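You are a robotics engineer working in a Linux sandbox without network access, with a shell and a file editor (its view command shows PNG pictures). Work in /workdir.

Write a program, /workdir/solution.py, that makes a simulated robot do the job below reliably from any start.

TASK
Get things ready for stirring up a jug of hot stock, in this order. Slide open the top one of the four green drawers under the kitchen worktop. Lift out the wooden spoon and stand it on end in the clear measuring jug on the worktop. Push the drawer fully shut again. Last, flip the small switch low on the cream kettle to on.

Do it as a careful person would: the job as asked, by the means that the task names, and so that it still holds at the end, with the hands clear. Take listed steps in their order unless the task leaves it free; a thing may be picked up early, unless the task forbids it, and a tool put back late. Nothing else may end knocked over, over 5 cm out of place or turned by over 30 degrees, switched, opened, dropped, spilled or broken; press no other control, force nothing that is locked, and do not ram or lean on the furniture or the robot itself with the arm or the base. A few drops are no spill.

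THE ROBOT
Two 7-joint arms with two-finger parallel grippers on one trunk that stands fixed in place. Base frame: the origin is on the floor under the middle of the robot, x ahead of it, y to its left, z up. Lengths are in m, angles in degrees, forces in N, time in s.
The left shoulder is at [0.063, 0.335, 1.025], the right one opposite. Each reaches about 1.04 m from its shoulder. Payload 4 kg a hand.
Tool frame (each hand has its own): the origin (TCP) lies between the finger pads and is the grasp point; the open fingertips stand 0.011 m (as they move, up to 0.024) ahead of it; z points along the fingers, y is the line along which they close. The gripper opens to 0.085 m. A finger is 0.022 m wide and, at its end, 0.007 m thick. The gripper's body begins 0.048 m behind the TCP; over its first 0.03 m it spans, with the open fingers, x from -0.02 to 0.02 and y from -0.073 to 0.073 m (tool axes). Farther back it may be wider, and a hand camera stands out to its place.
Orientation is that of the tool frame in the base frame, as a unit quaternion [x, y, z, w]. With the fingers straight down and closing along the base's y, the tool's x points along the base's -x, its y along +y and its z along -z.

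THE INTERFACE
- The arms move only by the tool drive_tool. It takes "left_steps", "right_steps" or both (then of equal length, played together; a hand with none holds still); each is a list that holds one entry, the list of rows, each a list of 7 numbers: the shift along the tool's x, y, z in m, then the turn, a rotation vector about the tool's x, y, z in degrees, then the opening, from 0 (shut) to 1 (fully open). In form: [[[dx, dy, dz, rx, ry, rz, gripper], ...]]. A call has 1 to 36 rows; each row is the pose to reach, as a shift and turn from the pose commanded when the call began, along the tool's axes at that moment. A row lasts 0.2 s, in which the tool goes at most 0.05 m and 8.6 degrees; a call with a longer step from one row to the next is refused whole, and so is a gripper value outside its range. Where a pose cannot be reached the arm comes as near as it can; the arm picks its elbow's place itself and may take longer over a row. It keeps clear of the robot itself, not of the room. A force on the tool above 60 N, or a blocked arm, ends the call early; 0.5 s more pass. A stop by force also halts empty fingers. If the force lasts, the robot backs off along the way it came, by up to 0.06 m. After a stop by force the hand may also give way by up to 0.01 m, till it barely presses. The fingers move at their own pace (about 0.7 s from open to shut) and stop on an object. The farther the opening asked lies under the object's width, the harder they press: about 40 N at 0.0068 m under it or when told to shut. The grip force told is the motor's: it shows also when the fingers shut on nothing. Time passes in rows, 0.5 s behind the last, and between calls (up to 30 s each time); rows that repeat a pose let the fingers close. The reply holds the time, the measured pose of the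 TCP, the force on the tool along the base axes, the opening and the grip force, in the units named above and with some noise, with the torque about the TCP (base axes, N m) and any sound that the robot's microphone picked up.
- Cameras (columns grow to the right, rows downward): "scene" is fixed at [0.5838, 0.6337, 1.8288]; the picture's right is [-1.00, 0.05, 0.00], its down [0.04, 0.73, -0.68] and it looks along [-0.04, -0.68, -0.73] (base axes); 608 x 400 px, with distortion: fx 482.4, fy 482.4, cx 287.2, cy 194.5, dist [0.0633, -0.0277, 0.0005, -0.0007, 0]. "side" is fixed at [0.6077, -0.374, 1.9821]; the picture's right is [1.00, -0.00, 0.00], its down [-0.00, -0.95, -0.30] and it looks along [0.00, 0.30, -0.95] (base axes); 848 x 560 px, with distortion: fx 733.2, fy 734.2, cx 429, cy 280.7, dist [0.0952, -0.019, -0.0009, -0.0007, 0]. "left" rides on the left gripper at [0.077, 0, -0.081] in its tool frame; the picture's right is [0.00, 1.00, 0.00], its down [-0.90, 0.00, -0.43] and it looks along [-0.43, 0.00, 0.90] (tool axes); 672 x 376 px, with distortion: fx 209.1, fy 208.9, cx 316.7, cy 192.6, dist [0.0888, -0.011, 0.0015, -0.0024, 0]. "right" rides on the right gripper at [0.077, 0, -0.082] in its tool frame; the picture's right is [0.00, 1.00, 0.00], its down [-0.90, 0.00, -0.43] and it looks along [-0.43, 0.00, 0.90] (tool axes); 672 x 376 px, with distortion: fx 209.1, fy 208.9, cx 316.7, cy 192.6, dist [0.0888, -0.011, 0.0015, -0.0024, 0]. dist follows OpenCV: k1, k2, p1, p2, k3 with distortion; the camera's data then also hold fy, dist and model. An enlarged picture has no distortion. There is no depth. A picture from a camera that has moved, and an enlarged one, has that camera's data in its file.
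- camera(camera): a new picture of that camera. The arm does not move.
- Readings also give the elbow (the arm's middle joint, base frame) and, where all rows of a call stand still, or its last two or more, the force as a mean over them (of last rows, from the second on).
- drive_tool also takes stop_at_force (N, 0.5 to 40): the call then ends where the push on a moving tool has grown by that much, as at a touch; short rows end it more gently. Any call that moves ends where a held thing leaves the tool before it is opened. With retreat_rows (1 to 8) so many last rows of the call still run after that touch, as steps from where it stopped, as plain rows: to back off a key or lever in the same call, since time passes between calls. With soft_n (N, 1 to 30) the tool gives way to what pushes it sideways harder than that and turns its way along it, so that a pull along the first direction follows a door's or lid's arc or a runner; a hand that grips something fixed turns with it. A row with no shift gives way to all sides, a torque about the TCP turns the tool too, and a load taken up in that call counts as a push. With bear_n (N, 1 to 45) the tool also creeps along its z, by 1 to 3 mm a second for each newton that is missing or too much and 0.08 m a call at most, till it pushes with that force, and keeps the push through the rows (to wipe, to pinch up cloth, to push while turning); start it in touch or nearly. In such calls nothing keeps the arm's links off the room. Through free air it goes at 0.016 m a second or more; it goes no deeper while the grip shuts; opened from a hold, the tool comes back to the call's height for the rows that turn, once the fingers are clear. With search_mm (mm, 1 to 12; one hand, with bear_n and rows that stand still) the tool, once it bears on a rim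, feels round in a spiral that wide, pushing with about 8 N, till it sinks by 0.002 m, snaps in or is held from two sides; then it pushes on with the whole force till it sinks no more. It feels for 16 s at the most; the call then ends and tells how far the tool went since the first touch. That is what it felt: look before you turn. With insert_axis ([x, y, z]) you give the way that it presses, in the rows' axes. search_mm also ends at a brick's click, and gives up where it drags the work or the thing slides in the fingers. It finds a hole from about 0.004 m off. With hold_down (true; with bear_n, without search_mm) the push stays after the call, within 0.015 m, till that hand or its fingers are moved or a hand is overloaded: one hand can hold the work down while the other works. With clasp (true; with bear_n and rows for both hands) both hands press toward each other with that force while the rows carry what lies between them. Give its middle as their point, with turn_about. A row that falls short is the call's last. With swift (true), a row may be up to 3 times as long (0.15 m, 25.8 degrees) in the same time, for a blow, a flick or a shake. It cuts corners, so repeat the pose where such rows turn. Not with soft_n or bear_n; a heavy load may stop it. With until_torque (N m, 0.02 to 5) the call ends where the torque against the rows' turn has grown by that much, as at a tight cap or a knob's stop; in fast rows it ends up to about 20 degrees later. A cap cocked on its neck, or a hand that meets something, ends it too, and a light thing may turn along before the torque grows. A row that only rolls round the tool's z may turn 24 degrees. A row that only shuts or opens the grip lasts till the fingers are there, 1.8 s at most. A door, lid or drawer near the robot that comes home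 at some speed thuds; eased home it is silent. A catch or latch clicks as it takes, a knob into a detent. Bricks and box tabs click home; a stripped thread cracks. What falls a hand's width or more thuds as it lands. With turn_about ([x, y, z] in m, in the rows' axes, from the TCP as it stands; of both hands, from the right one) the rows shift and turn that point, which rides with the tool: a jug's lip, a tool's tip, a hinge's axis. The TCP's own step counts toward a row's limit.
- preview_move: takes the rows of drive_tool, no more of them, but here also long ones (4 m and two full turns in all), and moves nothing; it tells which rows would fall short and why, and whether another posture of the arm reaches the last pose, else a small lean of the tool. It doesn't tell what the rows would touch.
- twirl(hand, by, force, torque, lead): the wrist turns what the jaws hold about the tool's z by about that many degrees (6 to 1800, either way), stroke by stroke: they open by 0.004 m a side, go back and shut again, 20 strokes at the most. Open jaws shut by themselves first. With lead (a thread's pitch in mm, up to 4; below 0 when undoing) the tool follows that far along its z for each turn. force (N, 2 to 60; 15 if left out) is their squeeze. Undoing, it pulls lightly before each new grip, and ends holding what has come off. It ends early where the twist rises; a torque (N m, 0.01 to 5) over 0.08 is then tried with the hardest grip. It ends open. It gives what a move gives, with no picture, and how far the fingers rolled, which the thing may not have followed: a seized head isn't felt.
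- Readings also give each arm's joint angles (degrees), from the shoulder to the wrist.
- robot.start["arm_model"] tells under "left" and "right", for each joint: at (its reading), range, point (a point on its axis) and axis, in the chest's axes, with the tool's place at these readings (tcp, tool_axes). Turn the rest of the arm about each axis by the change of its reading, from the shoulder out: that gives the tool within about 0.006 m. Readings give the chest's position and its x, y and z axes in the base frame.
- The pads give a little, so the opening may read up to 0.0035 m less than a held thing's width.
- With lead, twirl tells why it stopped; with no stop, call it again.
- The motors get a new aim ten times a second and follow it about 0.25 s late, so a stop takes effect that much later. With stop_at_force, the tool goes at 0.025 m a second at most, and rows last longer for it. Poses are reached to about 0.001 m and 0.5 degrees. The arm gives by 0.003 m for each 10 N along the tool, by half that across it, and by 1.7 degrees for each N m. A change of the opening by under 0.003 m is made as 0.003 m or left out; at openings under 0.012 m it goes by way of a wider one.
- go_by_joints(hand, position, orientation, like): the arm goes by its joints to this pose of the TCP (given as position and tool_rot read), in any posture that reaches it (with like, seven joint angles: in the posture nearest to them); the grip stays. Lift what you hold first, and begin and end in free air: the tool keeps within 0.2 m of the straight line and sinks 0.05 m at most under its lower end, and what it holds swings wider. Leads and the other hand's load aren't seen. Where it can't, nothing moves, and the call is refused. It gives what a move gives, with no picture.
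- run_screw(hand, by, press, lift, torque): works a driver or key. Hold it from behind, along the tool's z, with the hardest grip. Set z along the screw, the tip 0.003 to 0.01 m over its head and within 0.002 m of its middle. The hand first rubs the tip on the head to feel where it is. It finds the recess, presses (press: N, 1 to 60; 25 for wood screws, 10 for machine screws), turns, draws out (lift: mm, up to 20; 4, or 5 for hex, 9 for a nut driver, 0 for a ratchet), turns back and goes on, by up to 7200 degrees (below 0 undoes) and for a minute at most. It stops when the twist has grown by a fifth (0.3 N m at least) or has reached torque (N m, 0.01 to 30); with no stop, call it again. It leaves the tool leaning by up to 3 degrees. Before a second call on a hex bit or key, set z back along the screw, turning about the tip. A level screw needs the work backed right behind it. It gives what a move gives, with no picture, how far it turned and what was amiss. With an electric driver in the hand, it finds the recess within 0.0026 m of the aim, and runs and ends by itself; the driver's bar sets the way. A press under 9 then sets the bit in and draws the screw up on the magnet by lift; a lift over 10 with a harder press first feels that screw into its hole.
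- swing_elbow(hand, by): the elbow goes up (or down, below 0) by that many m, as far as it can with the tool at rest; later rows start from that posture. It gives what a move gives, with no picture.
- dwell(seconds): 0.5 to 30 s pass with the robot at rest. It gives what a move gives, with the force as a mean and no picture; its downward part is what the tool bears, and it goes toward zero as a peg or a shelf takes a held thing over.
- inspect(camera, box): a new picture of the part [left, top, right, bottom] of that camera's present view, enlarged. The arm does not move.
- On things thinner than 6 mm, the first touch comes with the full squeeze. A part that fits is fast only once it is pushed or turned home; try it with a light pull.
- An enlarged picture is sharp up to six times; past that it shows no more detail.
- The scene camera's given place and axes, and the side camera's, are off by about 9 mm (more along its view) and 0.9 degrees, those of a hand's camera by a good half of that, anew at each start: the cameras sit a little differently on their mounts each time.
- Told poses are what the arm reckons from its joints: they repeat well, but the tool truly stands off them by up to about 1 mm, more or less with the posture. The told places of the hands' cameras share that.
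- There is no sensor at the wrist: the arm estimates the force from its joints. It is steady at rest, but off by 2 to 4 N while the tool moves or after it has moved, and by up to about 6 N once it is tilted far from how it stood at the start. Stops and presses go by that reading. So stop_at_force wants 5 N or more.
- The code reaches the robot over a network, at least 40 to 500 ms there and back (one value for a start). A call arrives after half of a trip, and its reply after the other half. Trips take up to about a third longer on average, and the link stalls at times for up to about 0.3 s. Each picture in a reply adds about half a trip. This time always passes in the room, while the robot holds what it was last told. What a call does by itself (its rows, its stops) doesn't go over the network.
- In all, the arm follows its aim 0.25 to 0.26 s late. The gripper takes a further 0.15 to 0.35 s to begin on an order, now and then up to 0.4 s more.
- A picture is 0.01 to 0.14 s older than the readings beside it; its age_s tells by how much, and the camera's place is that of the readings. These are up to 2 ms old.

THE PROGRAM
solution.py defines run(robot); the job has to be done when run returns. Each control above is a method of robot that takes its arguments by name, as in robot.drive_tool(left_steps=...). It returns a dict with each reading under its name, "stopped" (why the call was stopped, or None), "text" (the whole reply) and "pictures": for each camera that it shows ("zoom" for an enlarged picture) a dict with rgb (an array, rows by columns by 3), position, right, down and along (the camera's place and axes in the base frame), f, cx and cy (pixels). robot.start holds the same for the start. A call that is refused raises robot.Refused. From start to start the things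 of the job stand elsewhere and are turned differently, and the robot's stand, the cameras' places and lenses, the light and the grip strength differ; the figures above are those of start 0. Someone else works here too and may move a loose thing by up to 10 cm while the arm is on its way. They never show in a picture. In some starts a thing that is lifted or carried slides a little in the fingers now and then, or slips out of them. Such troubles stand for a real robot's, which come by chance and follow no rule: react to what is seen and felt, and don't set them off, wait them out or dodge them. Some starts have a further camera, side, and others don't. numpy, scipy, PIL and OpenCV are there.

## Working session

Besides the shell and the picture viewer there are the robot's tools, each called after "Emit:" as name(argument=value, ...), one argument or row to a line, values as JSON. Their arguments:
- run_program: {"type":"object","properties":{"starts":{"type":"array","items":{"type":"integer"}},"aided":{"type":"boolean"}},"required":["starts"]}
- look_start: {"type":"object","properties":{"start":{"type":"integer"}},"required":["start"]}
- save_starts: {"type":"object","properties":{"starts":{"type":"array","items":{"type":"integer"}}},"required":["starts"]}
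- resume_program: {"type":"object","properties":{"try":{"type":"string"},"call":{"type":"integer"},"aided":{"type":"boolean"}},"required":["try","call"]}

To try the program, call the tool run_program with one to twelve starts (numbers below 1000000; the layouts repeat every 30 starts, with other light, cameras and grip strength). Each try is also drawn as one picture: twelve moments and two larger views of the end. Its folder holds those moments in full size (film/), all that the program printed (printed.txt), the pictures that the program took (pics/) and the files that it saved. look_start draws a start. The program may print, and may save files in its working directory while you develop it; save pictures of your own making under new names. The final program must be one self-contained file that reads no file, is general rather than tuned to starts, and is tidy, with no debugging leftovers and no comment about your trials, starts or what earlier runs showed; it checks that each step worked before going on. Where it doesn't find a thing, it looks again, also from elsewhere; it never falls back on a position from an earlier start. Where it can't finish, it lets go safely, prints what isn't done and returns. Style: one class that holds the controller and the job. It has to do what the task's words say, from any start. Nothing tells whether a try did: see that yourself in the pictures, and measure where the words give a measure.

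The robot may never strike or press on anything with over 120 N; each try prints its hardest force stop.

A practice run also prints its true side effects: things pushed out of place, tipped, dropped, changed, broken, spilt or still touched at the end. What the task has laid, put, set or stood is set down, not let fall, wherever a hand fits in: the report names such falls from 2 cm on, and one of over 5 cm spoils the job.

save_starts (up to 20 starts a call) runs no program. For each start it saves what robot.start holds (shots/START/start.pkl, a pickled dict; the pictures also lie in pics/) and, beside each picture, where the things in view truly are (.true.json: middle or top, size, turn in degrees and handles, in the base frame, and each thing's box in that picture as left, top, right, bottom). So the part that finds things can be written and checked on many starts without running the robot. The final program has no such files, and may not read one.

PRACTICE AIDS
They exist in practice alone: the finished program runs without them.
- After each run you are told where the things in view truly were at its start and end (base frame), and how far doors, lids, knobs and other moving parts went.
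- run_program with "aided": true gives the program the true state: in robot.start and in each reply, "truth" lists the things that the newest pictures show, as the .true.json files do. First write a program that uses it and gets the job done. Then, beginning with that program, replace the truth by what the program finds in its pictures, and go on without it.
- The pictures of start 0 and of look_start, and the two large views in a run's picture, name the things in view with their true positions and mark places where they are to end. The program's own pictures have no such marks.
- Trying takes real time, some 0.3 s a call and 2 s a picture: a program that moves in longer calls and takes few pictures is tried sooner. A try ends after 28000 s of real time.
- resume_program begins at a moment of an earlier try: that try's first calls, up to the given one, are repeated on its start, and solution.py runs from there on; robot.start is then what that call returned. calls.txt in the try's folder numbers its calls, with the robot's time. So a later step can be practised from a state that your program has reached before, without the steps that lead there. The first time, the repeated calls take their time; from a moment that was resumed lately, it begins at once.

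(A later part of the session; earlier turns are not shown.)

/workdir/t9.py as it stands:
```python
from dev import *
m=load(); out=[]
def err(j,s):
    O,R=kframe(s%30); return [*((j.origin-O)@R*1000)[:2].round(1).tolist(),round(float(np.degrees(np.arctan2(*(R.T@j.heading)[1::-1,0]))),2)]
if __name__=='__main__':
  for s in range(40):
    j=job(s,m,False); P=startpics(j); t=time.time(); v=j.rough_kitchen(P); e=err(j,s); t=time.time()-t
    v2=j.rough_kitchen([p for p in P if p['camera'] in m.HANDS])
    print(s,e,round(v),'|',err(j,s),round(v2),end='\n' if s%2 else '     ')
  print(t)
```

```bash
cd /workdir && cat src/2see_d.py && cat dbg.py e7.py tail.py dev.py
```

```text
    # ----------------------------------------------------- the lying spoon

    def spoon_half_width(self, places):
        """Half the spoon's width at places that count from the handle's end."""
        bowl = 0.024 * np.sqrt(np.maximum(1 - ((places - 0.261) / 0.039) ** 2, 0))
        return np.where((places >= 0) & (places < 0.25), np.maximum(bowl, 0.0065), bowl)

    def in_sight(self, eye, cells):
        """Which cells of the drawer's floor neither its walls nor the worktop hide."""
        side, front, top = (cells + (eye - cells) * (min(height, eye[2]) - cells[..., 2:]) / (eye[2] - cells[..., 2:])
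                            for height in (0.83, 0.868, self.WORKTOP))
        clear = np.maximum(front, top)[..., 0] < -0.004 - 0.02 * np.linalg.norm(eye - top, axis=-1)
        return ((clear | (eye[2] < 0.868)) & (np.abs(side[..., 1]) < self.DRAWER_SIDE)
                & (front[..., 0] > 0.05 - self.drawer))

    def drawer_map(self, pictures):
        """The cells of the drawer's floor, how wooden each looks, and how sure that is."""
        across = np.arange(-self.DRAWER_SIDE, self.DRAWER_SIDE, self.CELL)
        cells = self.lattice(np.arange(0, 0.5, self.CELL) + self.DRAWER_INSIDE - self.drawer, across,
                             [self.DRAWER_FLOOR + 0.007]).reshape(-1, len(across), 3)
        wide, near = (cv2.getStructuringElement(cv2.MORPH_ELLIPSE, (size, size)) for size in (35, 11))
        wood, weight = np.zeros((2, *cells.shape[:2]))
        for picture in pictures:
            eye = self.viewpoint(picture)[0]
            warmth = self.sample(picture, self.layers(picture, 1.0)[1], cells)
            seen = np.isfinite(warmth) & self.in_sight(eye, cells)
            smooth = cv2.medianBlur(np.where(seen, warmth, 9), 5)
            floor = cv2.dilate(np.where(seen, cv2.erode(smooth, wide), -9), wide)
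            rise = np.where(seen, warmth - floor - 0.06, 0)
            share = seen * self.unit(eye - cells)[..., 2] ** 4
            wood += share * np.clip(2.5 * rise / np.maximum(cv2.dilate(rise, near), 0.2) - 0.6, 0, 1)
            weight += share
        return cells, wood / (weight + 1e-9), (weight > 0) * np.exp(-np.maximum(cells[..., 0], 0) / 0.09)

    def lying_spoon(self, pictures, near=None):
        """The spoon in the drawer (handle's end, direction), its wooden area and the share that fits."""
        cells, wood, sure = self.drawer_map(pictures)
        inside, around = np.float32((wood - 0.4) * sure), np.float32(wood * sure)
        offsets = self.lattice(*[np.arange(-82, 83) * self.CELL] * 2).reshape(165, 165, 2)
        allowed = True if near is None else np.linalg.norm(cells - near[0] - 0.15 * near[1], axis=2) < 0.02

        def best_at(azimuth):
            along, across = np.moveaxis(offsets @ self.turn(Z, azimuth)[:2, :2], -1, 0)
            body = np.float32(np.abs(across) < self.spoon_half_width(along + 0.15))
            rim = cv2.dilate(body, np.ones((9, 9))) - body
            scores = (cv2.filter2D(inside, -1, body, borderType=cv2.BORDER_CONSTANT)
                      - 0.6 * cv2.filter2D(around, -1, rim, borderType=cv2.BORDER_CONSTANT))
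            cell = np.unravel_index(np.where(allowed, scores, -np.inf).argmax(), scores.shape)
            seen = cv2.filter2D(np.float32(sure), -1, body, borderType=cv2.BORDER_CONSTANT)[cell]
            return scores[cell], azimuth, cells[cell], 0.6 * seen

        first = 0 if near is None else np.degrees(np.arctan2(near[1][1], near[1][0]))
        found = max((best_at(first + turn) for turn in (range(0, 360, 3) if near is None else range(-6, 7, 3))),
                    key=lambda fit: fit[0])
        score, azimuth, middle, seen = max((best_at(found[1] + turn) for turn in np.arange(-2, 2.1, 0.5)),
                                           key=lambda fit: fit[0])
        along = self.direction(azimuth)
        return (middle - 0.15 * along, along), score * self.CELL ** 2 * 1e4, score / (seen + 1)

    # ------------------------------------------------- the spoon in the air

    def spoon_outline(self, eye, ends, alongs, wide=None):
        """Both sides of spoons whose bowls spread along wide; without it, of their handles."""
        places = np.r_[np.linspace(0, 0.21, 22), [] if wide is None else 0.261 - 0.039 * np.cos(np.linspace(0.5, 3.1, 13))]
        middle = ends[:, None] + alongs[:, None] * places[:, None]
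        aside = self.unit(np.cross(alongs[:, None], middle - eye))
        half = self.spoon_half_width(places)
        if wide is not None:
            half = np.where(places > 0.225, half * np.hypot(aside @ wide, 0.25), half)
        return [middle + side * aside * half[..., None] for side in (1, -1)]

    def held_spoon(self, hand, picture):
        """How the spoon sits in the hand (it may have swung and slid), and how well that fits."""
        (place, axes), (end, along) = self.pose(hand), self.held
        grip = end - along * (end @ along)

        def spoons(changes):
            swings = Rotation.from_rotvec(changes[:, :1] * Y, degrees=True)
            alongs = swings.apply(along)
            return grip + alongs * (end @ along + changes[:, 1:2]) + changes[:, 2:] * np.cross(along, Y), alongs

        def shape(eye, changes):
            ends, alongs = spoons(changes)
            return self.spoon_outline(eye, place + ends @ axes.T, alongs @ axes.T, axes[:, 1])

        change, fit = self.match([picture], shape, (np.arange(-45, 46, 0.7), np.arange(-0.06, 0.061, 0.005),
                                                    np.arange(-0.009, 0.01, 0.003)), 1.2)
        return tuple(part[0] for part in spoons(change[None])), fit

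    def standing_spoon(self, pictures):
        """A spoon that stands in the jug and leans on its rim, and how well it fits."""
        def spoons(places):
            rests = self.moved(np.array([[0.05, 0, self.JUG_HEIGHT]]), places[:, [1, 2, 0]] * Z)[:, 0]
            feet = self.moved(Z[None] * self.JUG_FLOOR, np.column_stack([places[:, 1:], places[:, 0]]))[:, 0]
            alongs = self.unit(feet - rests)
            return self.jug + feet - self.SPOON_LENGTH * alongs, alongs

        feet = np.arange(-0.04, 0.041, 0.004)
        place, fit = self.match(pictures, lambda eye, places: self.spoon_outline(eye, *spoons(places)),
                                (np.arange(0, 360, 3), feet, feet), 1.2)
        return tuple(part[0] for part in spoons(place[None])), fit

import pickle, time
class Dev(StockJob):
    """debug wrapper"""
    def __init__(self, robot):
        super().__init__(robot); self.truth={}; self.n=0; self.note(robot.start)
    def log(self,*a):
        with open('log.txt','a') as f: print(*a,file=f)
    def note(self,rep):
        for t in rep.get('truth') or []: self.truth[t['name']]=t
    def true_frame(self):
        d=self.truth['top new unit drawer']; x=-self.unit(d['axis'])
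        return (np.array(d['handles'][0])+x*d['now'])*[1,1,0],np.column_stack([x,np.cross(Z,x),Z])
    def call(self,control,**a):
        try: rep=super().call(control,**a)
        except self.robot.Refused as e:
            self.log('  REFUSED',control,str(e)[:200]); raise
        self.note(rep); self.n+=1
        h=a.get('hand') or ('left' if 'left_steps' in a else 'right' if 'right_steps' in a else None)
        if h and control!='preview_move':
            extra={k:v for k,v in a.items() if k in('stop_at_force','soft_n','bear_n')}
            snd=[l for l in rep['text'].split('\n') if not l.startswith(('t:','left','right','chest'))]
            dq=np.abs(self.joints(h)-a['like']).max().round() if 'like' in a else ''
            self.log(f"  #{self.n} t={rep['t']} {control[:5]} {h[0]} p={np.round(self.pose(h)[0],3)} F={np.round(self.force(h),1)} w={self.width(h)} q={np.round(self.joints(h)).astype(int).tolist()} {dq} {extra or ''} {rep['stopped'] or ''} {snd or ''}")
        for name,pic in (rep.get('pictures') or {}).items():
            ok,jpg=cv2.imencode('.png',pic['rgb'])
            pickle.dump({'pic':{k:v for k,v in pic.items() if k!='rgb'},'png':jpg,'camera':a.get('camera'),'box':a.get('box'),'truth':rep.get('truth'),'origin':self.origin,'heading':self.heading,'drawer':self.drawer,'stage':getattr(self,'stage',''),
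                'read':{k:v for k,v in self.readings.items() if k not in('text','truth','arm_model','pictures')}},open(f'p{self.n:03d}.pkl','wb'))
        return rep
    def tspoon(j):
        t=j.truth['wooden spoon']; c=j.from_base(t['centre']); h=j.from_base(t['handles'][0]); a=j.unit(c-h)
        return c,a,t
    def say(j,*a): j.log('>>',*a)
import functools
def _wrap(name,show):
    f=getattr(StockJob,name)
    def g(j,*a,**k):
        old=getattr(j,'stage','')
        if show is None: j.stage=name; j.say(name)
        r=f(j,*a,**k); j.stage=old
        if show: j.say(name,show(j,r,a))
        return r
    setattr(Dev,name,g)
R=lambda v,n=3: np.round(np.array(v,float),n).tolist() if v is not None else None
def ferr(j):
    if 'top new unit drawer' not in j.truth: return ''
    O,Hd=j.true_frame(); return R([*((j.origin-O)@Hd*1000)[:2],np.degrees(np.arctan2(*(Hd.T@j.heading)[1::-1,0]))],1)
def tsp(j):
    if 'wooden spoon' not in j.truth: return ''
    c,a,t=j.tspoon(); return 'true',R(c-.15*a),R(a,2)
for n in 'survey open_drawer find_spoon close_on_spoon pick_up_spoon bring_over_jug watch_spoon lower_into_jug spoon_stands shut_drawer see_drawer look_at_worktop_again press_switch lamp_is_lit spoon_lies let_go'.split(): _wrap(n,None)
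_wrap('rough_kitchen',lambda j,r,a:(round(r),ferr(j)))
_wrap('fit_bars',lambda j,r,a:(R(r,2),ferr(j)))
_wrap('match',lambda j,r,a:(a[1].__name__,len(a[0]),R(r[0]),R(r[1],2)))
_wrap('lying_spoon',lambda j,r,a:(R(r[0][0]),R(r[0][1],2),R(r[1:],2),tsp(j)))
_wrap('lamp_glow',lambda j,r,a:R(r,0))
_wrap('slide_drawer',lambda j,r,a:(r,R(j.drawer)))
_wrap('standing_spoon',lambda j,r,a:(R(r[0][0]),R(r[0][1],2),tsp(j)))
_m=Dev.maximise
def mx(j,*a,**k):
    r=_m(j,*a,**k)
    if j.stage=='see_drawer': j.say('bar',R(r[0],4),R(r[1],2))
    return r
Dev.maximise=mx
_tb=Dev.travel_to_best
def tb(j,o,*a,**k):
    r=_tb(j,o,*a,**k)
    if r is None: j.say('NO WAY',j.stage,len(o))
    elif hasattr(r,'pinch'): j.say('pinch',r.hand,r.pinch.place,r.pinch.tilt,R(r.pinch.cost,1),R(r.pinch.pose[0]),len(r.poses))
    return r
Dev.travel_to_best=tb
def run(robot):
    j=Dev(robot); t0=time.process_time()
    try: j.do_job()
    finally:
        j.say('cpu',round(time.process_time()-t0),'t',j.readings['t']); pickle.dump(j.mounts,open('mounts.pkl','wb'))


def run(robot):
    StockJob(robot).do_job()
"""offline helpers: build class from src, fake robot"""
import glob,numpy as np,types,time
from scipy.spatial.transform import Rotation
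from truth import truth,start
from geo import kframe
def source(): return ''.join(open(f).read() for f in sorted(glob.glob('src/[0-9]*.py')))
def load():
    m=types.ModuleType('sol'); open('/tmp/sol_src.py','w').write(source()); exec(compile(source(),'/tmp/sol_src.py','exec'),m.__dict__); return m
class Fake:
    class Refused(Exception): pass
    def __init__(s,n): s.start=start(n)
def job(n,m=None,true=True):
    m=m or load(); j=m.StockJob(Fake(n))
    if true: j.origin,j.heading=kframe(n)
    return j
def setq(j,h,q):
    tcp,ax,_,_=j.chain(h,np.array(q)[None]); j.readings[h+'_joint angles']=list(q); j.readings[h+'_position']=j.to_base(tcp[0]); j.readings[h+'_tool_rot']=Rotation.from_matrix(j.heading@ax[0]).as_quat()
def stands():
    seen={}
    for s in range(30): seen.setdefault(tuple(truth(s)['top new unit drawer']['handles'][0]),s)
    return list(seen.values())
import pickle,cv2
def shot(f):
    d=pickle.load(open(f,'rb')); d['pic']['rgb']=cv2.imdecode(d['png'],1); return d
def shots(pat,stage=None):
    for f in sorted(glob.glob(f'runs/{pat}/p[0-9]*.pkl')):
        d=shot(f); d['file']=f
        if stage is None or d['stage'] in stage: yield d
def runjob(run,m=None):
    """job object in the true frame and the run's pictures by stage"""
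    n=int(run.split('start')[1]); j=job(n%30,m); P=[]
    for d in shots(run):
        j.readings.update(d['read']); p=d['pic']; p.update(camera=d['camera'],drawer=d['drawer'],robot=j.whole_robot(),stage=d['stage'],truth={t['name']:t for t in d['truth'] or []},file=d['file'],read=d['read']); P.append(p)
    sv=[p for p in P if p['stage']=='survey']; n=len(j.robot.start['pictures']); n=next((k for k,p in enumerate(sv) if k>1 and p['camera'] in('left','right') and any(q['camera']==p['camera'] for q in sv[:k])),0)
    for k,p in enumerate(sv): p['stage']='start' if k<n else 'cal' if j.viewpoint(p)[0][2]>1.12 else 'front'
    return j,P
def runs(pat): return [f[5:] for f in sorted(glob.glob('runs/'+pat))]
def startpics(j):
    out=[]
    for name,p in j.robot.start['pictures'].items():
        K=np.array([[p['f'],0,p['cx']],[0,p.get('fy',p['f']),p['cy']],[0,0,1]]);K2=K.copy();K2[1,1]=K[0,0]
        q={k:v for k,v in p.items() if k not in('dist','fy')}; q['rgb']=cv2.undistort(p['rgb'],K,p.get('dist',np.zeros(5)),None,K2)
        q.update(camera=name,robot=j.whole_robot(),drawer=0.0); out.append(q)
    return out
import os
def cal(j,P,r):
    f=f'runs/{r}/mounts.pkl'
    if not os.path.exists(f): j.calibrate([p for p in P if p['stage'][:3] in('cal','sur')]); pickle.dump(j.mounts,open(f,'wb'))
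    j.mounts=pickle.load(open(f,'rb'))
```

```bash
cd /workdir && sed -n 1,290p src/3job.py
```

```text
    # -------------------------------------------------------------- survey

    def find_kitchen(self):
        """Lay the kitchen frame roughly, turning the wrists for more views if need be."""
        pictures = [self.photograph(camera) for camera in self.robot.start["pictures"]]
        for turn in (50, -100, None):
            if self.rough_kitchen(pictures) > 40:
                return
            for hand in HANDS if turn else ():
                place, axes = self.pose(hand)
                self.drive(hand, [(place, self.turn(Z, turn) @ axes)])
                pictures.append(self.photograph(hand))
        raise RuntimeError("the green drawers are not in sight")

    def scan_worktop(self, hand, target):
        """Views of the worktop from several sides, with the camera rolled differently in each."""
        ahead = np.degrees(np.arctan2(*(target - self.from_base(self.arms[hand].points[1]))[1::-1]))
        self.park(self.other(hand))
        pictures = [self.look(target, 0.26, distance * np.array([1, 1.2, 1.45]), ahead + aside * np.array([1, 0.5, 0]),
                              elevation - np.array([0, 10, 20]), [hand], ["unknown"], roll + np.array([0, -30, 30]))
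                    for distance, aside, elevation, roll in
                    ((0.5, 0, 45, 0), (0.6, -18, 38, 90), (0.45, 0, 58, 180), (0.55, 18, 42, 270))]
        return [picture for picture in pictures if picture]

    def survey(self):
        """Find the drawers, the jug and the kettle, and true up the hands' cameras."""
        self.find_kitchen()
        self.doubt = 0.025
        self.things["unknown"] = [[0.2, along, 0.2, 0.2, 0.23] for along in np.arange(-0.6, 0.21, 0.1)]
        target = np.array([0.13, -0.22, self.WORKTOP + 0.06])
        pictures = [picture for hand in HANDS for picture in self.scan_worktop(hand, target)]
        if len(pictures) < 3:
            raise RuntimeError("the hands' cameras can't be brought over the worktop")
        self.calibrate(pictures)
        self.fit_edge(pictures)
        for azimuth in (0, -30, 30):
            front = self.look(0.72 * Z, 0.3, (0.45, 0.38), azimuth + np.array([0, -20, 20, -40, 40]), (25, 35, 15))
            if front and self.fit_bars(front) > 0.3:
                break
        else:
            raise RuntimeError("the four handles don't show")
        self.doubt = 0.0
        self.find_jug_and_kettle(pictures, [(0.26, -0.25)] * 2, (0.22, 0.5))
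        del self.things["unknown"]

    def find_jug_and_kettle(self, pictures, places, span):
        """Find both within span of their places; look from other sides where one doesn't show."""
        for aside in (0, 1, -1, 2, -2):
            if aside or not pictures:
                target = np.r_[np.mean(places, 0) + np.sign(aside) * np.array([0, span[1] / 2]), 0.99]
                views = [self.look(target, 0.22, (0.45, 0.55, 0.7), azimuth + np.array([0, -15, 15, -30, 30]),
                                   (50, 40, 60, 30), ignore=list(self.things))
                         for azimuth in 20 * aside + np.array([-20, 30])]
                pictures = [picture for picture in views if picture]
            if pictures:
                jug = self.locate(pictures, self.jug_body, self.jug_handle, places[0], span)
                kettle = self.locate(pictures, self.kettle_body, self.kettle_fittings, places[1], span)
                if jug is not None and kettle is not None:
                    self.place_jug(jug)
                    self.place_kettle(kettle)
                    return
        raise RuntimeError("the jug or the kettle doesn't show")

    def look_at_worktop_again(self):
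        self.find_jug_and_kettle([], [self.jug[:2], self.kettle[:2]], (0.13, 0.13))

    # -------------------------------------------------------------- drawer

    def bar_pose(self, opened, pitch, yaw, flip):
        """The tool's pose on the drawer's handle."""
        closing = self.direction(0, 90 - pitch)
        fingers = self.turn(closing, yaw) @ self.direction(0, -pitch)
        return np.array([-opened, 0, self.BAR_HEIGHT]), self.tool_frame(fingers, flip * closing)

    @staticmethod
    def backed(pose, distance):
        return pose[0] - distance * pose[1][:, 2], pose[1]

    def drawer_room(self):
        """How far the drawer can come out before it nears the robot's shelf."""
        travels = np.arange(0, self.DRAWER_TRAVEL, 0.0005)
        outline = np.linspace([0.048, -0.272, 0.72], [0.048, 0.272, 0.72], 110)
        gaps = self.box_distance(self.to_base(outline - travels[:, None, None] * X), self.TRUNK).min(1)
        return travels[np.minimum.accumulate(gaps) > 0.002][-1]

    def see_drawer(self, span):
        """Look at the top handle, within span of where it is believed to be, and note its place."""
        for azimuth in (0, 40, -40):
            picture = self.look(np.array([-self.drawer, 0, self.BAR_HEIGHT]), 0.16 + span / 2, (0.36, 0.45, 0.55),
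                                azimuth + np.array([0, -20, 20, -45, 45, -70, 70]), (48, 58, 38))
            if picture:
                light = self.layers(picture, 0.8)[0]
                place, shown = self.maximise(
                    lambda places: self.bar_shown(picture, light, places, self.BAR_HEIGHT),
                    (np.arange(-self.drawer - span, min(span - self.drawer, 0.008), 0.002),
                     np.arange(-0.012, 0.013, 0.004), [0]), 2)
                if shown > 0.3:
                    self.drawer = max(0.0, -place[0])
                    return
        raise RuntimeError("the top drawer's handle doesn't show")

    def sliding_options(self, goal):
        """Ways to take the handle, slide it to goal and let go, and the drawer's places on them."""
        inner, outer = sorted((goal, self.drawer))
        middle = min(max(0.07, inner), outer)
        order = 1 if goal > self.drawer else -1
        options = []
        for hand, pitch, steeper, yaw, swing, flip in product(
                HANDS, (15, 30), (0, 25), range(-40, 41, 20), (0, -20, 20), (1, -1)):
            if abs(yaw + swing) <= 50:
                near = self.bar_pose(inner, pitch, yaw, flip)
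                far = self.bar_pose(outer, pitch + steeper, yaw + swing, flip)
                poses = [self.backed(near, 0.07), near, self.bar_pose(middle, pitch, yaw, flip),
                         far, self.backed(far, 0.045)]
                options.append(self.option(hand, poses[::order], abs(yaw) / 40 + steeper / 25 + abs(swing) / 20))
        return options, [inner, inner, middle, outer, outer][::order]

    def holds(self, hand, width=0.012):
        return abs(self.width(hand) - width) < 0.006

    def slide_drawer(self, goal):
        """Take the handle and slide it to goal; tell whether it stayed in the fingers all the way."""
        for shorter in (0, 0.02, 0.05, 0.09) if goal else (0,):
            options, travels = self.sliding_options(goal - shorter)
            choice = self.take_up(options, 0.04, opened=travels, touching=1)
            if choice:
                break
        else:
            raise RuntimeError("no arm can slide the drawer")
        hand, (_, grip, middle, end, _) = choice.hand, choice.poses
        self.drive(hand, [grip], stop_at_force=10)
        self.set_grip(hand, 0)
        if self.holds(hand):
            rest = 0.02 / max(0.02, np.linalg.norm(end[0] - middle[0]))
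            self.drive(hand, [middle, self.between(end, middle, rest)], step=0.02)
        for force in (10, 20, 30, 40):
            if self.holds(hand):
                self.drive(hand, [(end[0] + (0 if goal else 0.012) * X, end[1])], step=0.004, stop_at_force=force)
                if abs(self.pose(hand)[0][0] - end[0][0]) < (0.012 if goal else 0.002):
                    break
        held = self.holds(hand)
        self.drawer = max(0.0, -self.pose(hand)[0][0])
        self.set_grip(hand, 0.04)
        self.drive(hand, [self.backed(self.pose(hand), 0.045)])
        return held and abs(self.drawer + end[0][0]) < 0.012

    def open_drawer(self):
        for _ in range(4):
            if self.slide_drawer(self.drawer_room()):
                return
            self.see_drawer(0.1)
        raise RuntimeError("the drawer won't slide open")

    def shut_drawer(self):
        for _ in range(4):
            home = self.slide_drawer(0.0)
            self.see_drawer(0.04 if home else 0.1)
            if self.drawer < (0.006 if home else 0.002):
                self.drawer = 0.0
                return
        raise RuntimeError("the drawer won't shut")

    # --------------------------------------------------------------- spoon

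    def spoon_balls(self, end, along):
        handle = self.rod(end + 0.004 * along, end + 0.23 * along, 0.007)
        return np.vstack([handle, self.rod(end + 0.245 * along, end + 0.278 * along, 0.024)])

    def wall_gap(self, balls):
        """How far balls stay inside the front and side walls of the drawer."""
        gaps = np.minimum(balls[..., 0] - self.DRAWER_INSIDE + self.drawer,
                          self.DRAWER_SIDE - np.abs(balls[..., 1]))
        return (gaps - balls[..., 3]).min(-1)

    def pinches(self, spoon, places, tilts, rolls, twists):
        """Ways to pinch the lying spoon for which the hand has room.

        The place counts from the handle's end. The hand tilts toward that end
        and rolls about the spoon; a twisted pinch swings the spoon into line.
        """
        end, along = spoon
        found = []
        for place, tilt, roll, twist, flip in product(places, tilts, rolls, twists, (1, -1)):
            line = self.turn(Z, twist) @ along
            across, point = np.cross(Z, line), end + place * along
            swing = self.turn(line, roll)
            axes = self.tool_frame(swing @ self.turn(across, -tilt) @ -Z, flip * swing @ across)
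            held = 0.048 if place > 0.23 else 0.012
            width = held + 0.024 + 0.0002 * abs(twist)
            rise = 0.011 * abs(axes[2, 0]) + (held / 2 + 0.007) * abs(axes[2, 1])
            tip = point + line * 0.008 * tilt / 45
            tip[2] = end[2] - self.SPOON_RADIUS + rise
            pose = tip - self.FINGERTIP * axes[:, 2], axes
            balls = self.placed(self.hand_balls(width, False), pose[0][None], axes[None])[0]
            gap = (self.room_distance(balls[:, :3], self.drawer) - balls[:, 3]).min()
            tips = np.column_stack([tip + np.outer([-1, 1], across * width / 2), [0.012, 0.012]])
            swung = point - place * line, line
            if min(gap - 0.004, self.wall_gap(tips), self.wall_gap(self.spoon_balls(*swung)) + 0.003) > 0:
                cost = abs(roll) / 10 + abs(twist) / 20 + 200 * max(0, 0.015 - gap)
                cost += 2 * sum(self.steps_between(pose, missed, 0.008, 6) == 1 for missed in self.missed)
                found.append(SimpleNamespace(pose=pose, width=width, held=held, spoon=swung, cost=cost,
                                             place=place, tilt=tilt, flip=flip))
        return found

    def standing_options(self, hand, held, jug):
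        """Ways to stand the held spoon in the jug and lean it on the rim."""
        end, along = held
        tip = end + self.SPOON_LENGTH * along
        upright = self.tool_frame(-along, Y).T
        options = []
        for azimuth in range(0, 360, 10):
            axes = self.turn(Z, azimuth) @ upright
            away = axes[:, 1] @ self.unit(jug - self.kettle)
            toward = axes[:, 1] * (1 if away > 0 else -1)
            foot = jug + self.JUG_FLOOR * Z
            tipping = self.turn(np.cross(Z, toward), 17)
            above = jug + (self.JUG_HEIGHT + 0.04) * Z - axes @ tip, axes
            down = foot - axes @ tip, axes
            pivot = foot + 0.02 * Z
            leant = pivot + tipping @ (down[0] - pivot), tipping @ axes
            options.append(self.option(hand, [above, down, leant, self.backed(leant, 0.07)],
                                       3 * (1 - abs(away)), toward=toward))
        return options

    @staticmethod
    def seen_from(pose, spoon):
        return (spoon[0] - pose[0]) @ pose[1], spoon[1] @ pose[1]

    def lifting_options(self, spoon):
        """Grips from which the spoon can be lifted out and stood in the jug."""
        options, reachable = [], {}
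        for pinch in self.pinches(spoon, (0.06, 0.08, 0.1, 0.12), (0, 15, 30), (0,), (0, -20, 20)):
            balls = self.spoon_balls(*pinch.spoon)
            slide = max(0, (balls[:, 0] + balls[:, 3]).max() - self.WORKTOP_EDGE + 0.02) * -X
            if self.wall_gap(balls + np.r_[slide, 0]) < 0.005:
                continue
            place, axes = pinch.pose
            poses = [self.backed(pinch.pose, 0.06), pinch.pose, (place + 0.01 * Z, axes),
                     (place + slide + 0.01 * Z, axes), (place + slide + 0.15 * Z, axes)]
            cost = pinch.cost + abs(pinch.place - 0.08) * 30 + abs(pinch.tilt - 15) / 30
            for hand in HANDS:
                kind = hand, pinch.tilt, pinch.flip
                if kind not in reachable:
                    held = self.seen_from(pinch.pose, pinch.spoon)
                    ways = self.rank(self.standing_options(hand, held, self.jug)[::2], 0.012,
                                     ignore=HANDS, seeds=8)
                    reachable[kind] = len({id(way.poses) for way in ways})
                if reachable[kind] > 1:
                    options.append(self.option(hand, poses, cost + 2 / reachable[kind], pinch=pinch))
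        return options

    def dragging_options(self, spoon):
        """Ways to draw the spoon toward the open middle of the drawer, crosswise."""
        middle = np.array([(self.DRAWER_INSIDE - self.drawer + self.WORKTOP_EDGE) / 2, 0, spoon[0][2]])

        def misplacement(end, along):
            ends = np.array([end, end + self.SPOON_LENGTH * along]) - middle
            return np.abs(ends[:, 0]).max() + 0.5 * abs(ends[:, 1].mean())

        pinches = self.pinches(spoon, (0.016, 0.024, 0.04, 0.08, 0.12, 0.16, 0.2, 0.263), (0, 15, 30, 40, 45, -15, -30, -40),
                               (0, 8, -8), (0, 20, -20, 33, -33, 44, -44))
        for pinch in pinches:
            pinch.cost += abs(pinch.tilt) / 40 + 40 * max(0, 0.04 - pinch.place)
            pinch.cost += 1 + pinch.cost if pinch.held > 0.02 else 0
        options = []
        drags = ((1, 1), (1, 0.6), (0.6, 0.6), (1, 0.3), (0.6, 0.3), (1, 0), (0.6, 0), (0.35, 0))
        for pinch, crosswise, (draw, share) in product(
                sorted(pinches, key=lambda pinch: pinch.cost)[:40], (Y, -Y), drags):
            (end, along), (place, axes) = pinch.spoon, pinch.pose
            point = end + pinch.place * along
            angle = share * np.degrees(np.arctan2(np.cross(along, crosswise)[2], along @ crosswise))
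            line = self.turn(Z, angle) @ along
            way = middle + (pinch.place - self.SPOON_LENGTH / 2) * line - point
            way = np.array([draw * (middle[0] - point[0]), min(draw, 0.2 + share) * way[1], 0])
            gain = misplacement(end, along) - misplacement(point + way - pinch.place * line, line)
            if along @ crosswise < -0.4 or gain < 0.02:
                continue
            poses, gaps = [], []
            for gone, turned, lift in ((0, 0, 5), (0.4, 0, 5), (0.7, 0.5, 5), (1, 1, 5), (1, 1, 1), (1, 1, 55)):
                swing, pivot = self.turn(Z, angle * turned), point + gone * way + 0.001 * lift * Z
                poses.append((pivot + swing @ (place - point), swing @ axes))
                gaps.append(self.wall_gap(self.spoon_balls(pivot + swing @ (end - point), swing @ along)))
            if min(gaps[1:]) > 0.004:
                poses = [self.backed(pinch.pose, 0.06), pinch.pose, *poses]
                options += [self.option(hand, poses, pinch.cost - 15 * gain, pinch=pinch) for hand in HANDS]
        return options

    def find_spoon(self):
        """Look into the drawer from above and, where that isn't enough, in under the worktop."""
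```

```bash
cd /workdir && sed -n 290,540p src/3job.py
```

```text
        """Look into the drawer from above and, where that isn't enough, in under the worktop."""
        views = [([0.07 - self.drawer / 2, 0, 0.78], 0.27, (0.45, 0.38, 0.52), (0, -40, 40, -80, 80), (62, 72, 52))]
        views += [([0.06, 0, 0.77], 0.22, (0.38, 0.32, 0.45), azimuth + np.array([0, -20, 20]), (35, 42))
                  for azimuth in (0, -35, 35)]
        pictures = []
        for target, *view in views:
            picture = self.look(np.array(target), *view)
            if picture:
                pictures.append(picture)
                spoon, area, fit = self.lying_spoon(pictures)
                if fit > 0.35 and area > (16 if len(pictures) == 1 else 1.5):
                    return spoon
        raise RuntimeError("the spoon doesn't show in the drawer")

    def spoon_lies(self, choice, spoon):
        """Whether the hand that is about to pinch the spoon still sees it in its place."""
        place, axes = self.pose(choice.hand)
        picture = self.snap(choice.hand, place + 0.08 * axes[:, 2], 0.2)
        (end, along), _, fit = self.lying_spoon([picture], spoon)
        shift = end - spoon[0] + choice.pinch.place * (along - spoon[1])
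        return fit > 0.2 and abs(np.cross(along, shift)[2]) < 0.008 and abs(along @ shift) < 0.018

    def close_on_spoon(self, choice):
        """From the first pose of a choice, feel for the floor and pinch."""
        hand, pinch = choice.hand, choice.pinch
        self.set_grip(hand, pinch.width)
        if not self.drive(hand, [self.backed(pinch.pose, 0.012)], step=0.005, stop_at_force=8):
            self.drive(hand, [self.backed(pinch.pose, -0.006)], step=0.003, stop_at_force=6)
        if self.pose(hand)[0][2] > pinch.pose[0][2] + 0.007:
            return False
        self.drive(hand, [self.backed(self.pose(hand), 0.001)])
        self.set_grip(hand, 0)
        return self.holds(hand, pinch.held)

    def rise_from_drawer(self, hand):
        """Lift the hand off the drawer's floor, upward or backward as there is room."""
        place, axes = self.pose(hand)
        ends = place + 0.055 * self.unit(Z * np.linspace(1, 0, 5)[:, None]
                                         - axes[:, 2] * np.linspace(0, 1, 5)[:, None])
        shape = self.hand_balls(self.width(hand), False)
        balls = self.placed(shape, ends, np.tile(axes, (5, 1, 1)))
        gaps = (self.room_distance(balls[..., :3], self.drawer) - shape[:, 3]).min(1)
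        self.drive(hand, [(ends[gaps.argmax()], axes)], step=0.02)

    def pick_up_spoon(self):
        """Get the spoon into a hand and clear of the drawer; return that hand."""
        doubts = 0
        for _ in range(12):
            spoon = self.find_spoon()
            choice = self.take_up(self.lifting_options(spoon), 0.04, touching=1)
            lifting = choice is not None
            choice = choice or self.take_up(self.dragging_options(spoon), 0.04, touching=1)
            if not choice:
                raise RuntimeError("the spoon is out of reach")
            hand = choice.hand
            doubts = 0 if self.spoon_lies(choice, spoon) else doubts + 1
            if doubts % 2:
                continue
            if not self.close_on_spoon(choice):
                self.missed.append(choice.pinch.pose)
            elif not lifting:
                self.drive(hand, choice.poses[2:-1], step=0.015)
            else:
                self.held, self.lift = self.seen_from(self.pose(hand), choice.pinch.spoon), choice
                if not self.drive(hand, choice.poses[2:], step=0.015) and self.holds(hand):
                    self.loads[hand] = self.spoon_balls(*self.held)
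                    return hand
            self.set_grip(hand, choice.pinch.width)
            self.rise_from_drawer(hand)
        raise RuntimeError("the spoon won't stay in the fingers")

    def watch_spoon(self, choice):
        """Have the free hand look at the jug and the spoon over it, clear of the spoon's way."""
        fingers = self.pose(choice.hand)[1][:, 2]
        azimuths = sorted(range(-100, 101, 20), key=abs)
        self.reserved = self.swept_balls(choice.hand, choice.poses)
        picture = self.look(self.jug + 0.19 * Z, 0.24, (0.55, 0.7, 0.85),
                            [azimuth for azimuth in azimuths if abs(self.direction(azimuth) @ fingers) < 0.85],
                            (30, 20, 42), ignore=["jug"])
        self.reserved = np.zeros((0, 4))
        return picture

    def jug_stands(self, picture):
        """Whether the picture shows the jug in its place."""
        place = self.locate([picture], self.jug_body, self.jug_handle, self.jug[:2], (0.11, 0.11))
        return place is not None and np.linalg.norm(place[:2] - self.jug[:2]) < 0.01

    def bring_over_jug(self, hand):
        """Hang the spoon over the middle of the jug; return the way down, or None if it is lost."""
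        for attempt in range(5):
            choice = self.travel_to_best(self.standing_options(hand, self.held, self.jug), 0.012, touching=1)
            if not self.holds(hand):
                return None
            if not choice:
                self.park(self.other(hand))
                continue
            picture = self.watch_spoon(choice)
            if not picture:
                return choice
            held, fit = self.held_spoon(hand, picture)
            slip = np.linalg.norm(held[0] - self.held[0] + self.SPOON_LENGTH * (held[1] - self.held[1]))
            if fit > 0.35 and slip > 0.015 and attempt < 3:
                self.held, self.loads[hand] = held, self.spoon_balls(*held)
            elif self.jug_stands(picture):
                return choice
            else:
                jug = self.jug
                self.look_at_worktop_again()
                if np.linalg.norm(self.jug - jug) < 0.01:
                    self.park(self.other(hand))
                    return choice
        raise RuntimeError("the spoon can't be brought over the jug")

    def lower_into_jug(self, choice):
        """Feel for the jug's floor, lean the spoon on the rim and let go; or else draw back up."""
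        hand, (above, down, leant, _) = choice.hand, choice.poses
        touched = self.drive(hand, [(down[0] - 0.03 * Z, down[1])], step=0.005, stop_at_force=5)
        rise = self.pose(hand)[0][2] - down[0][2]
        if not touched or abs(rise) > 0.028 or not self.holds(hand):
            self.drive(hand, [above], step=0.02)
            return
        self.shift(hand, 0.002 * Z)
        self.drive(hand, [(leant[0] + (rise + 0.002) * Z, leant[1])], step=0.01)
        self.set_grip(hand, 0.06)
        self.loads[hand] = np.zeros((0, 4))
        self.drive(hand, [self.backed(self.pose(hand), 0.07)], step=0.015)
        self.place_spoon((self.jug + 0.1 * choice.toward + 0.28 * Z, self.unit(-0.1 * choice.toward - 0.28 * Z)), 0.03)

    def place_spoon(self, spoon, radius):
        end, along = spoon
        self.things["spoon"] = [[*point[:2], radius, radius, point[2] - self.WORKTOP + radius]
                                for point in np.linspace(end, end + 0.15 * along, 6)]

    def spoon_stands(self):
        """Whether views from two sides show the spoon standing in the jug."""
        pictures = []
        for azimuth in (-30, 35, 0):
            picture = self.look(self.jug + 0.16 * Z, 0.2, (0.5, 0.62, 0.75), azimuth + np.array([0, -15, 15]),
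                                (35, 25, 45), ignore=["jug", "spoon"])
            pictures += [picture] if picture else []
            if len(pictures) > 1:
                spoon, fit = self.standing_spoon(pictures)
                if fit > 0.4:
                    self.place_spoon(spoon, 0.015)
                    return True
        self.things.pop("spoon", None)
        return False

    def move_spoon(self):
        for _ in range(4):
            hand = self.pick_up_spoon()
            for _ in range(3):
                choice = len(self.loads[hand]) and self.bring_over_jug(hand)
                if choice:
                    self.lower_into_jug(choice)
            if len(self.loads[hand]) and self.holds(hand):
                raise RuntimeError("the spoon doesn't find the jug's floor")
            self.loads[hand] = np.zeros((0, 4))
            if self.spoon_stands():
                return
        raise RuntimeError("the spoon won't stand in the jug")

    # -------------------------------------------------------------- kettle

    def pressing_options(self, paddle, outward):
        """Ways to bring the shut fingertips' lowest corner down on the paddle."""
        options, hand_shape = [], self.hand_balls(0, False)
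        for azimuth, pitch, roll in product(range(-120, 121, 5), (12, 18, 26, 36, 48, 60, 72, 84),
                                            range(0, 360, 30)):
            across = self.turn(Z, azimuth) @ np.cross(outward, Z)
            fingers = self.turn(across, pitch) @ np.cross(across, Z)
            axes = self.tool_frame(fingers, self.turn(fingers, roll) @ across)
            touch = paddle - axes @ (self.FINGERTIP * Z - np.sign(axes[2].round(3)) * [0.011, 0.007, 0])
            balls = self.placed(hand_shape, touch[None] - 0.012 * Z, axes[None])[0]
            gap = (self.room_distance(balls[:, :3], self.drawer) - balls[:, 3]).min()
            if gap > 0.004:
                over = touch + 0.015 * Z, axes
                poses = [self.backed(over, 0.06), over, (touch - 0.012 * Z, axes)]
                cost = 150 * max(0, 0.025 - gap) + max(0, 30 - pitch) / 30
                options += [self.option(hand, poses, cost) for hand in HANDS]
        return options

    def press_switch(self, depth, force):
        """Bring the shut fingertips down on the paddle, by that depth or with that force at most."""
        outward = self.direction(self.switch_azimuth)
        for self.doubt in (0.0, -0.003, -0.006):
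            choice = self.take_up(self.pressing_options(self.kettle + 0.116 * outward + 0.042 * Z, outward),
                                  0.0, touching=1)
            if choice:
                break
        else:
            raise RuntimeError("no arm can reach the kettle's switch")
        hand, (away, over, down) = choice.hand, choice.poses
        if not self.drive(hand, [over], step=0.005, stop_at_force=8):
            self.drive(hand, [(over[0] - (0.015 + depth) * Z, down[1])], step=0.003, stop_at_force=force)
            self.drive(hand, [over], step=0.015)
        self.drive(hand, [away], step=0.015)

    def lamp_is_lit(self):
        paddle = self.kettle + 0.108 * self.direction(self.switch_azimuth) + 0.035 * Z
        for azimuths in ((0, -20, 20, 60, 80), (70, 90, 50, -30)):
            picture = self.look(paddle, 0.1, (0.3, 0.38, 0.5), azimuths, (50, 40, 62, 30), ignore=["kettle"])
            if picture and self.lamp_glow(picture) > 25:
                return True
        return False

    def switch_kettle_on(self):
        for depth, force in ((0.012, 20), (0.015, 30), (0.018, 40), (0.018, 40)):
            self.look_at_worktop_again()
            self.press_switch(depth, force)
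            lit = self.lamp_is_lit()
            self.doubt = 0.0
            if lit:
                return
        raise RuntimeError("the kettle's lamp stays dark")

    # ------------------------------------------------------------- the job

    def let_go(self):
        """Lay a held spoon back where it was lifted from, and take the fingers off whatever they hold."""
        for hand in HANDS:
            if len(self.loads[hand]) and self.holds(hand):
                back = self.option(hand, self.lift.poses[:1:-1])
                if not self.travel_to_best([back], 0.012, touching=1):
                    continue
                self.drive(hand, [*back.poses[1:], self.lift.poses[1]], step=0.005, stop_at_force=5)
                self.set_grip(hand, 0.04)
                self.rise_from_drawer(hand)
            elif self.grips[hand] == 0 and self.width(hand) > 0.004:
                self.set_grip(hand, self.width(hand) + 0.025)
                self.drive(hand, [self.backed(self.pose(hand), 0.045)], stop_at_force=10)

    def do_job(self):
        steps = [(self.survey, "find the things"), (self.open_drawer, "open the top drawer"),
                 (self.move_spoon, "stand the spoon in the jug"), (self.shut_drawer, "shut the drawer"),
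                 (self.switch_kettle_on, "switch the kettle on")]
        for number, (step, _) in enumerate(steps):
            try:
                step()
            except (RuntimeError, self.robot.Refused) as trouble:
                print(f"Stopped, as {trouble}. Not done: {', '.join(name for _, name in steps[number:])}.")
                self.let_go()
                return
        print("The spoon stands in the jug, the drawer is shut and the kettle is on.")
```

```bash
cd /workdir && cat t26.py t28.py t25.py t10.py; ls runs
```

```text
from dev import *
m=load(); np.set_printoptions(precision=2,suppress=True,linewidth=150); X,Y,Z=np.eye(3)
rows=[]
for r in runs('011_*')+runs('014_*'):
    j,P=runjob(r,m); cal(j,P,r); C=[p for p in P if p['stage'][:3]=='cal']
    pl,_=j.match(C,j.jug_body,(np.arange(.05,.09,.004),np.arange(-.31,-.27,.004),[0]),2)
    G=j.lattice([pl[0]],[pl[1]],np.arange(0,360,2)); S=np.zeros((4,180))
    for p in C:
        e=j.edges(p,1.0); eye=j.viewpoint(p)[0]; cv=j.jug_handle(eye,G)
        a,b=j.traced(p,e,cv[:1]),j.traced(p,e,cv[1:2]); S[0]+=(a+b)/2; S[1]+=np.minimum(a,b); S[2]+=j.traced(p,e,cv[2:])
        L=j.layers(p,.8); mid=(cv[0]+cv[1])/2; sd=j.unit(cv[0]-mid)*.004
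        w=[j.sample(p,L[1],q) for q in (mid,cv[0]+sd,cv[1]-sd)]
        S[3]+=np.nan_to_num(np.tanh((np.minimum(w[1],w[2])-w[0]).clip(0)/.08)).mean(1)
    im=np.zeros((150,720,3),np.uint8); cv2.line(im,(180,0),(180,150),(90,90,90))
    for s,c in zip(S/len(C),((255,255,255),(0,255,0),(255,150,0),(0,0,255))): cv2.polylines(im,[np.int32(np.c_[np.arange(180)*4,120-s*200])],False,c)
    rows.append(im)
from mont import mont
cv2.imwrite('v/a.png',mont(rows,2))
from dev import *
from t9 import err
m=load(); X,Y,Z=np.eye(3)
def fit(j,pictures,mode,gam,sc):
    views=[]
    for p in pictures:
        eye=j.viewpoint(p)[0]; zs={'top':[.91],'low':[.87 if eye[0]<0 else .91],'both':[.91,.87][:1+(eye[0]<-.1)]}[mode]
        edge=j.lattice([0],np.linspace(-.6,.3,40),zs); L=j.layers(p,.8)
        views.append((p,np.exp(gam*(L[0]-5))*L[1],edge,.0015*j.unit(np.cross(edge-eye,Y))))
    def score(pl):
        return sum(np.nansum(np.tanh((j.sample(p,w,j.moved(e+u,pl))-j.sample(p,w,j.moved(e-u,pl)))/sc),1) for p,w,e,u in views)
    pl,_=j.maximise(score,(np.arange(-.02,.02,.003),[0],np.arange(-2,2,.4)),4,3); return '%4.1f %5.2f'%(pl[0]*1000,pl[2])
D=[]
for r in runs('011_*')+runs('014_*'):
    j,P=runjob(r,m); cal(j,P,r); D.append((j,P))
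for mode in('low','top','both'):
  for gam,sc in((1,.3),(2.2,.3)):
    print(mode,gam,' | '.join(fit(j,[p for p in P if p['stage'][:3]=='cal'],mode,gam,sc) for j,P in D),' ins',[fit(j,[p for p in P if p['stage'][:3] in('ins','fin')][:1],mode,gam,sc)[:4] for j,P in D])
from t11 import *
r=sys.argv[1]; j,P=runjob(r,m); cal(j,P,r); print([(p['stage'][:6],p['camera'][:2]) for p in P])
for k in map(int,sys.argv[2:]):
    p=P[k]; im=p['rgb'][...,::-1].copy()
    for z in (.91,.87):
        for q in j.project(p,j.lattice([0],np.linspace(-.7,.3,21),[z])): cv2.circle(im,tuple(np.round(q).astype(int)),1,(0,0,255),-1)
    ims.append(im); lab.append(str(k)+p['stage'])
cv2.imwrite('v/a.png',mont(ims,2,640,lab))
from dev import *
from t9 import err
m=load()
rng=np.random.default_rng(0)
for r in runs('011_*')+runs('014_*'):
    j,P=runjob(r,m); cal(j,P,r); s=int(r.split('start')[1]); O,H=j.origin.copy(),j.heading.copy(); out=[]
    for k in range(2):
        j.origin,j.heading=O.copy(),H.copy(); j.shift_frame(rng.uniform(-1,1,2)*[.015,.035],rng.uniform(-2,2))
        t=time.time(); j.fit_edge([p for p in P if p['stage'][:3]=='cal']); v=j.fit_bars([p for p in P if p['stage']=='front'][0]); out.append((err(j,s),round(float(v),2)))
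    print(s,out,round(time.time()-t,1))
003_start0
004_start0
005_start2
005_start5
005_start9
006_start5
007_start5
008_start1
008_start18
008_start2
008_start20
008_start26
008_start27
008_start29
008_start3
008_start9
009_start0
010_start0
010_start20
010_start3
010_start9
011_start16
011_start17
011_start24
011_start29
011_start5
012_start16
013_start31
013_start35
014_start35
```

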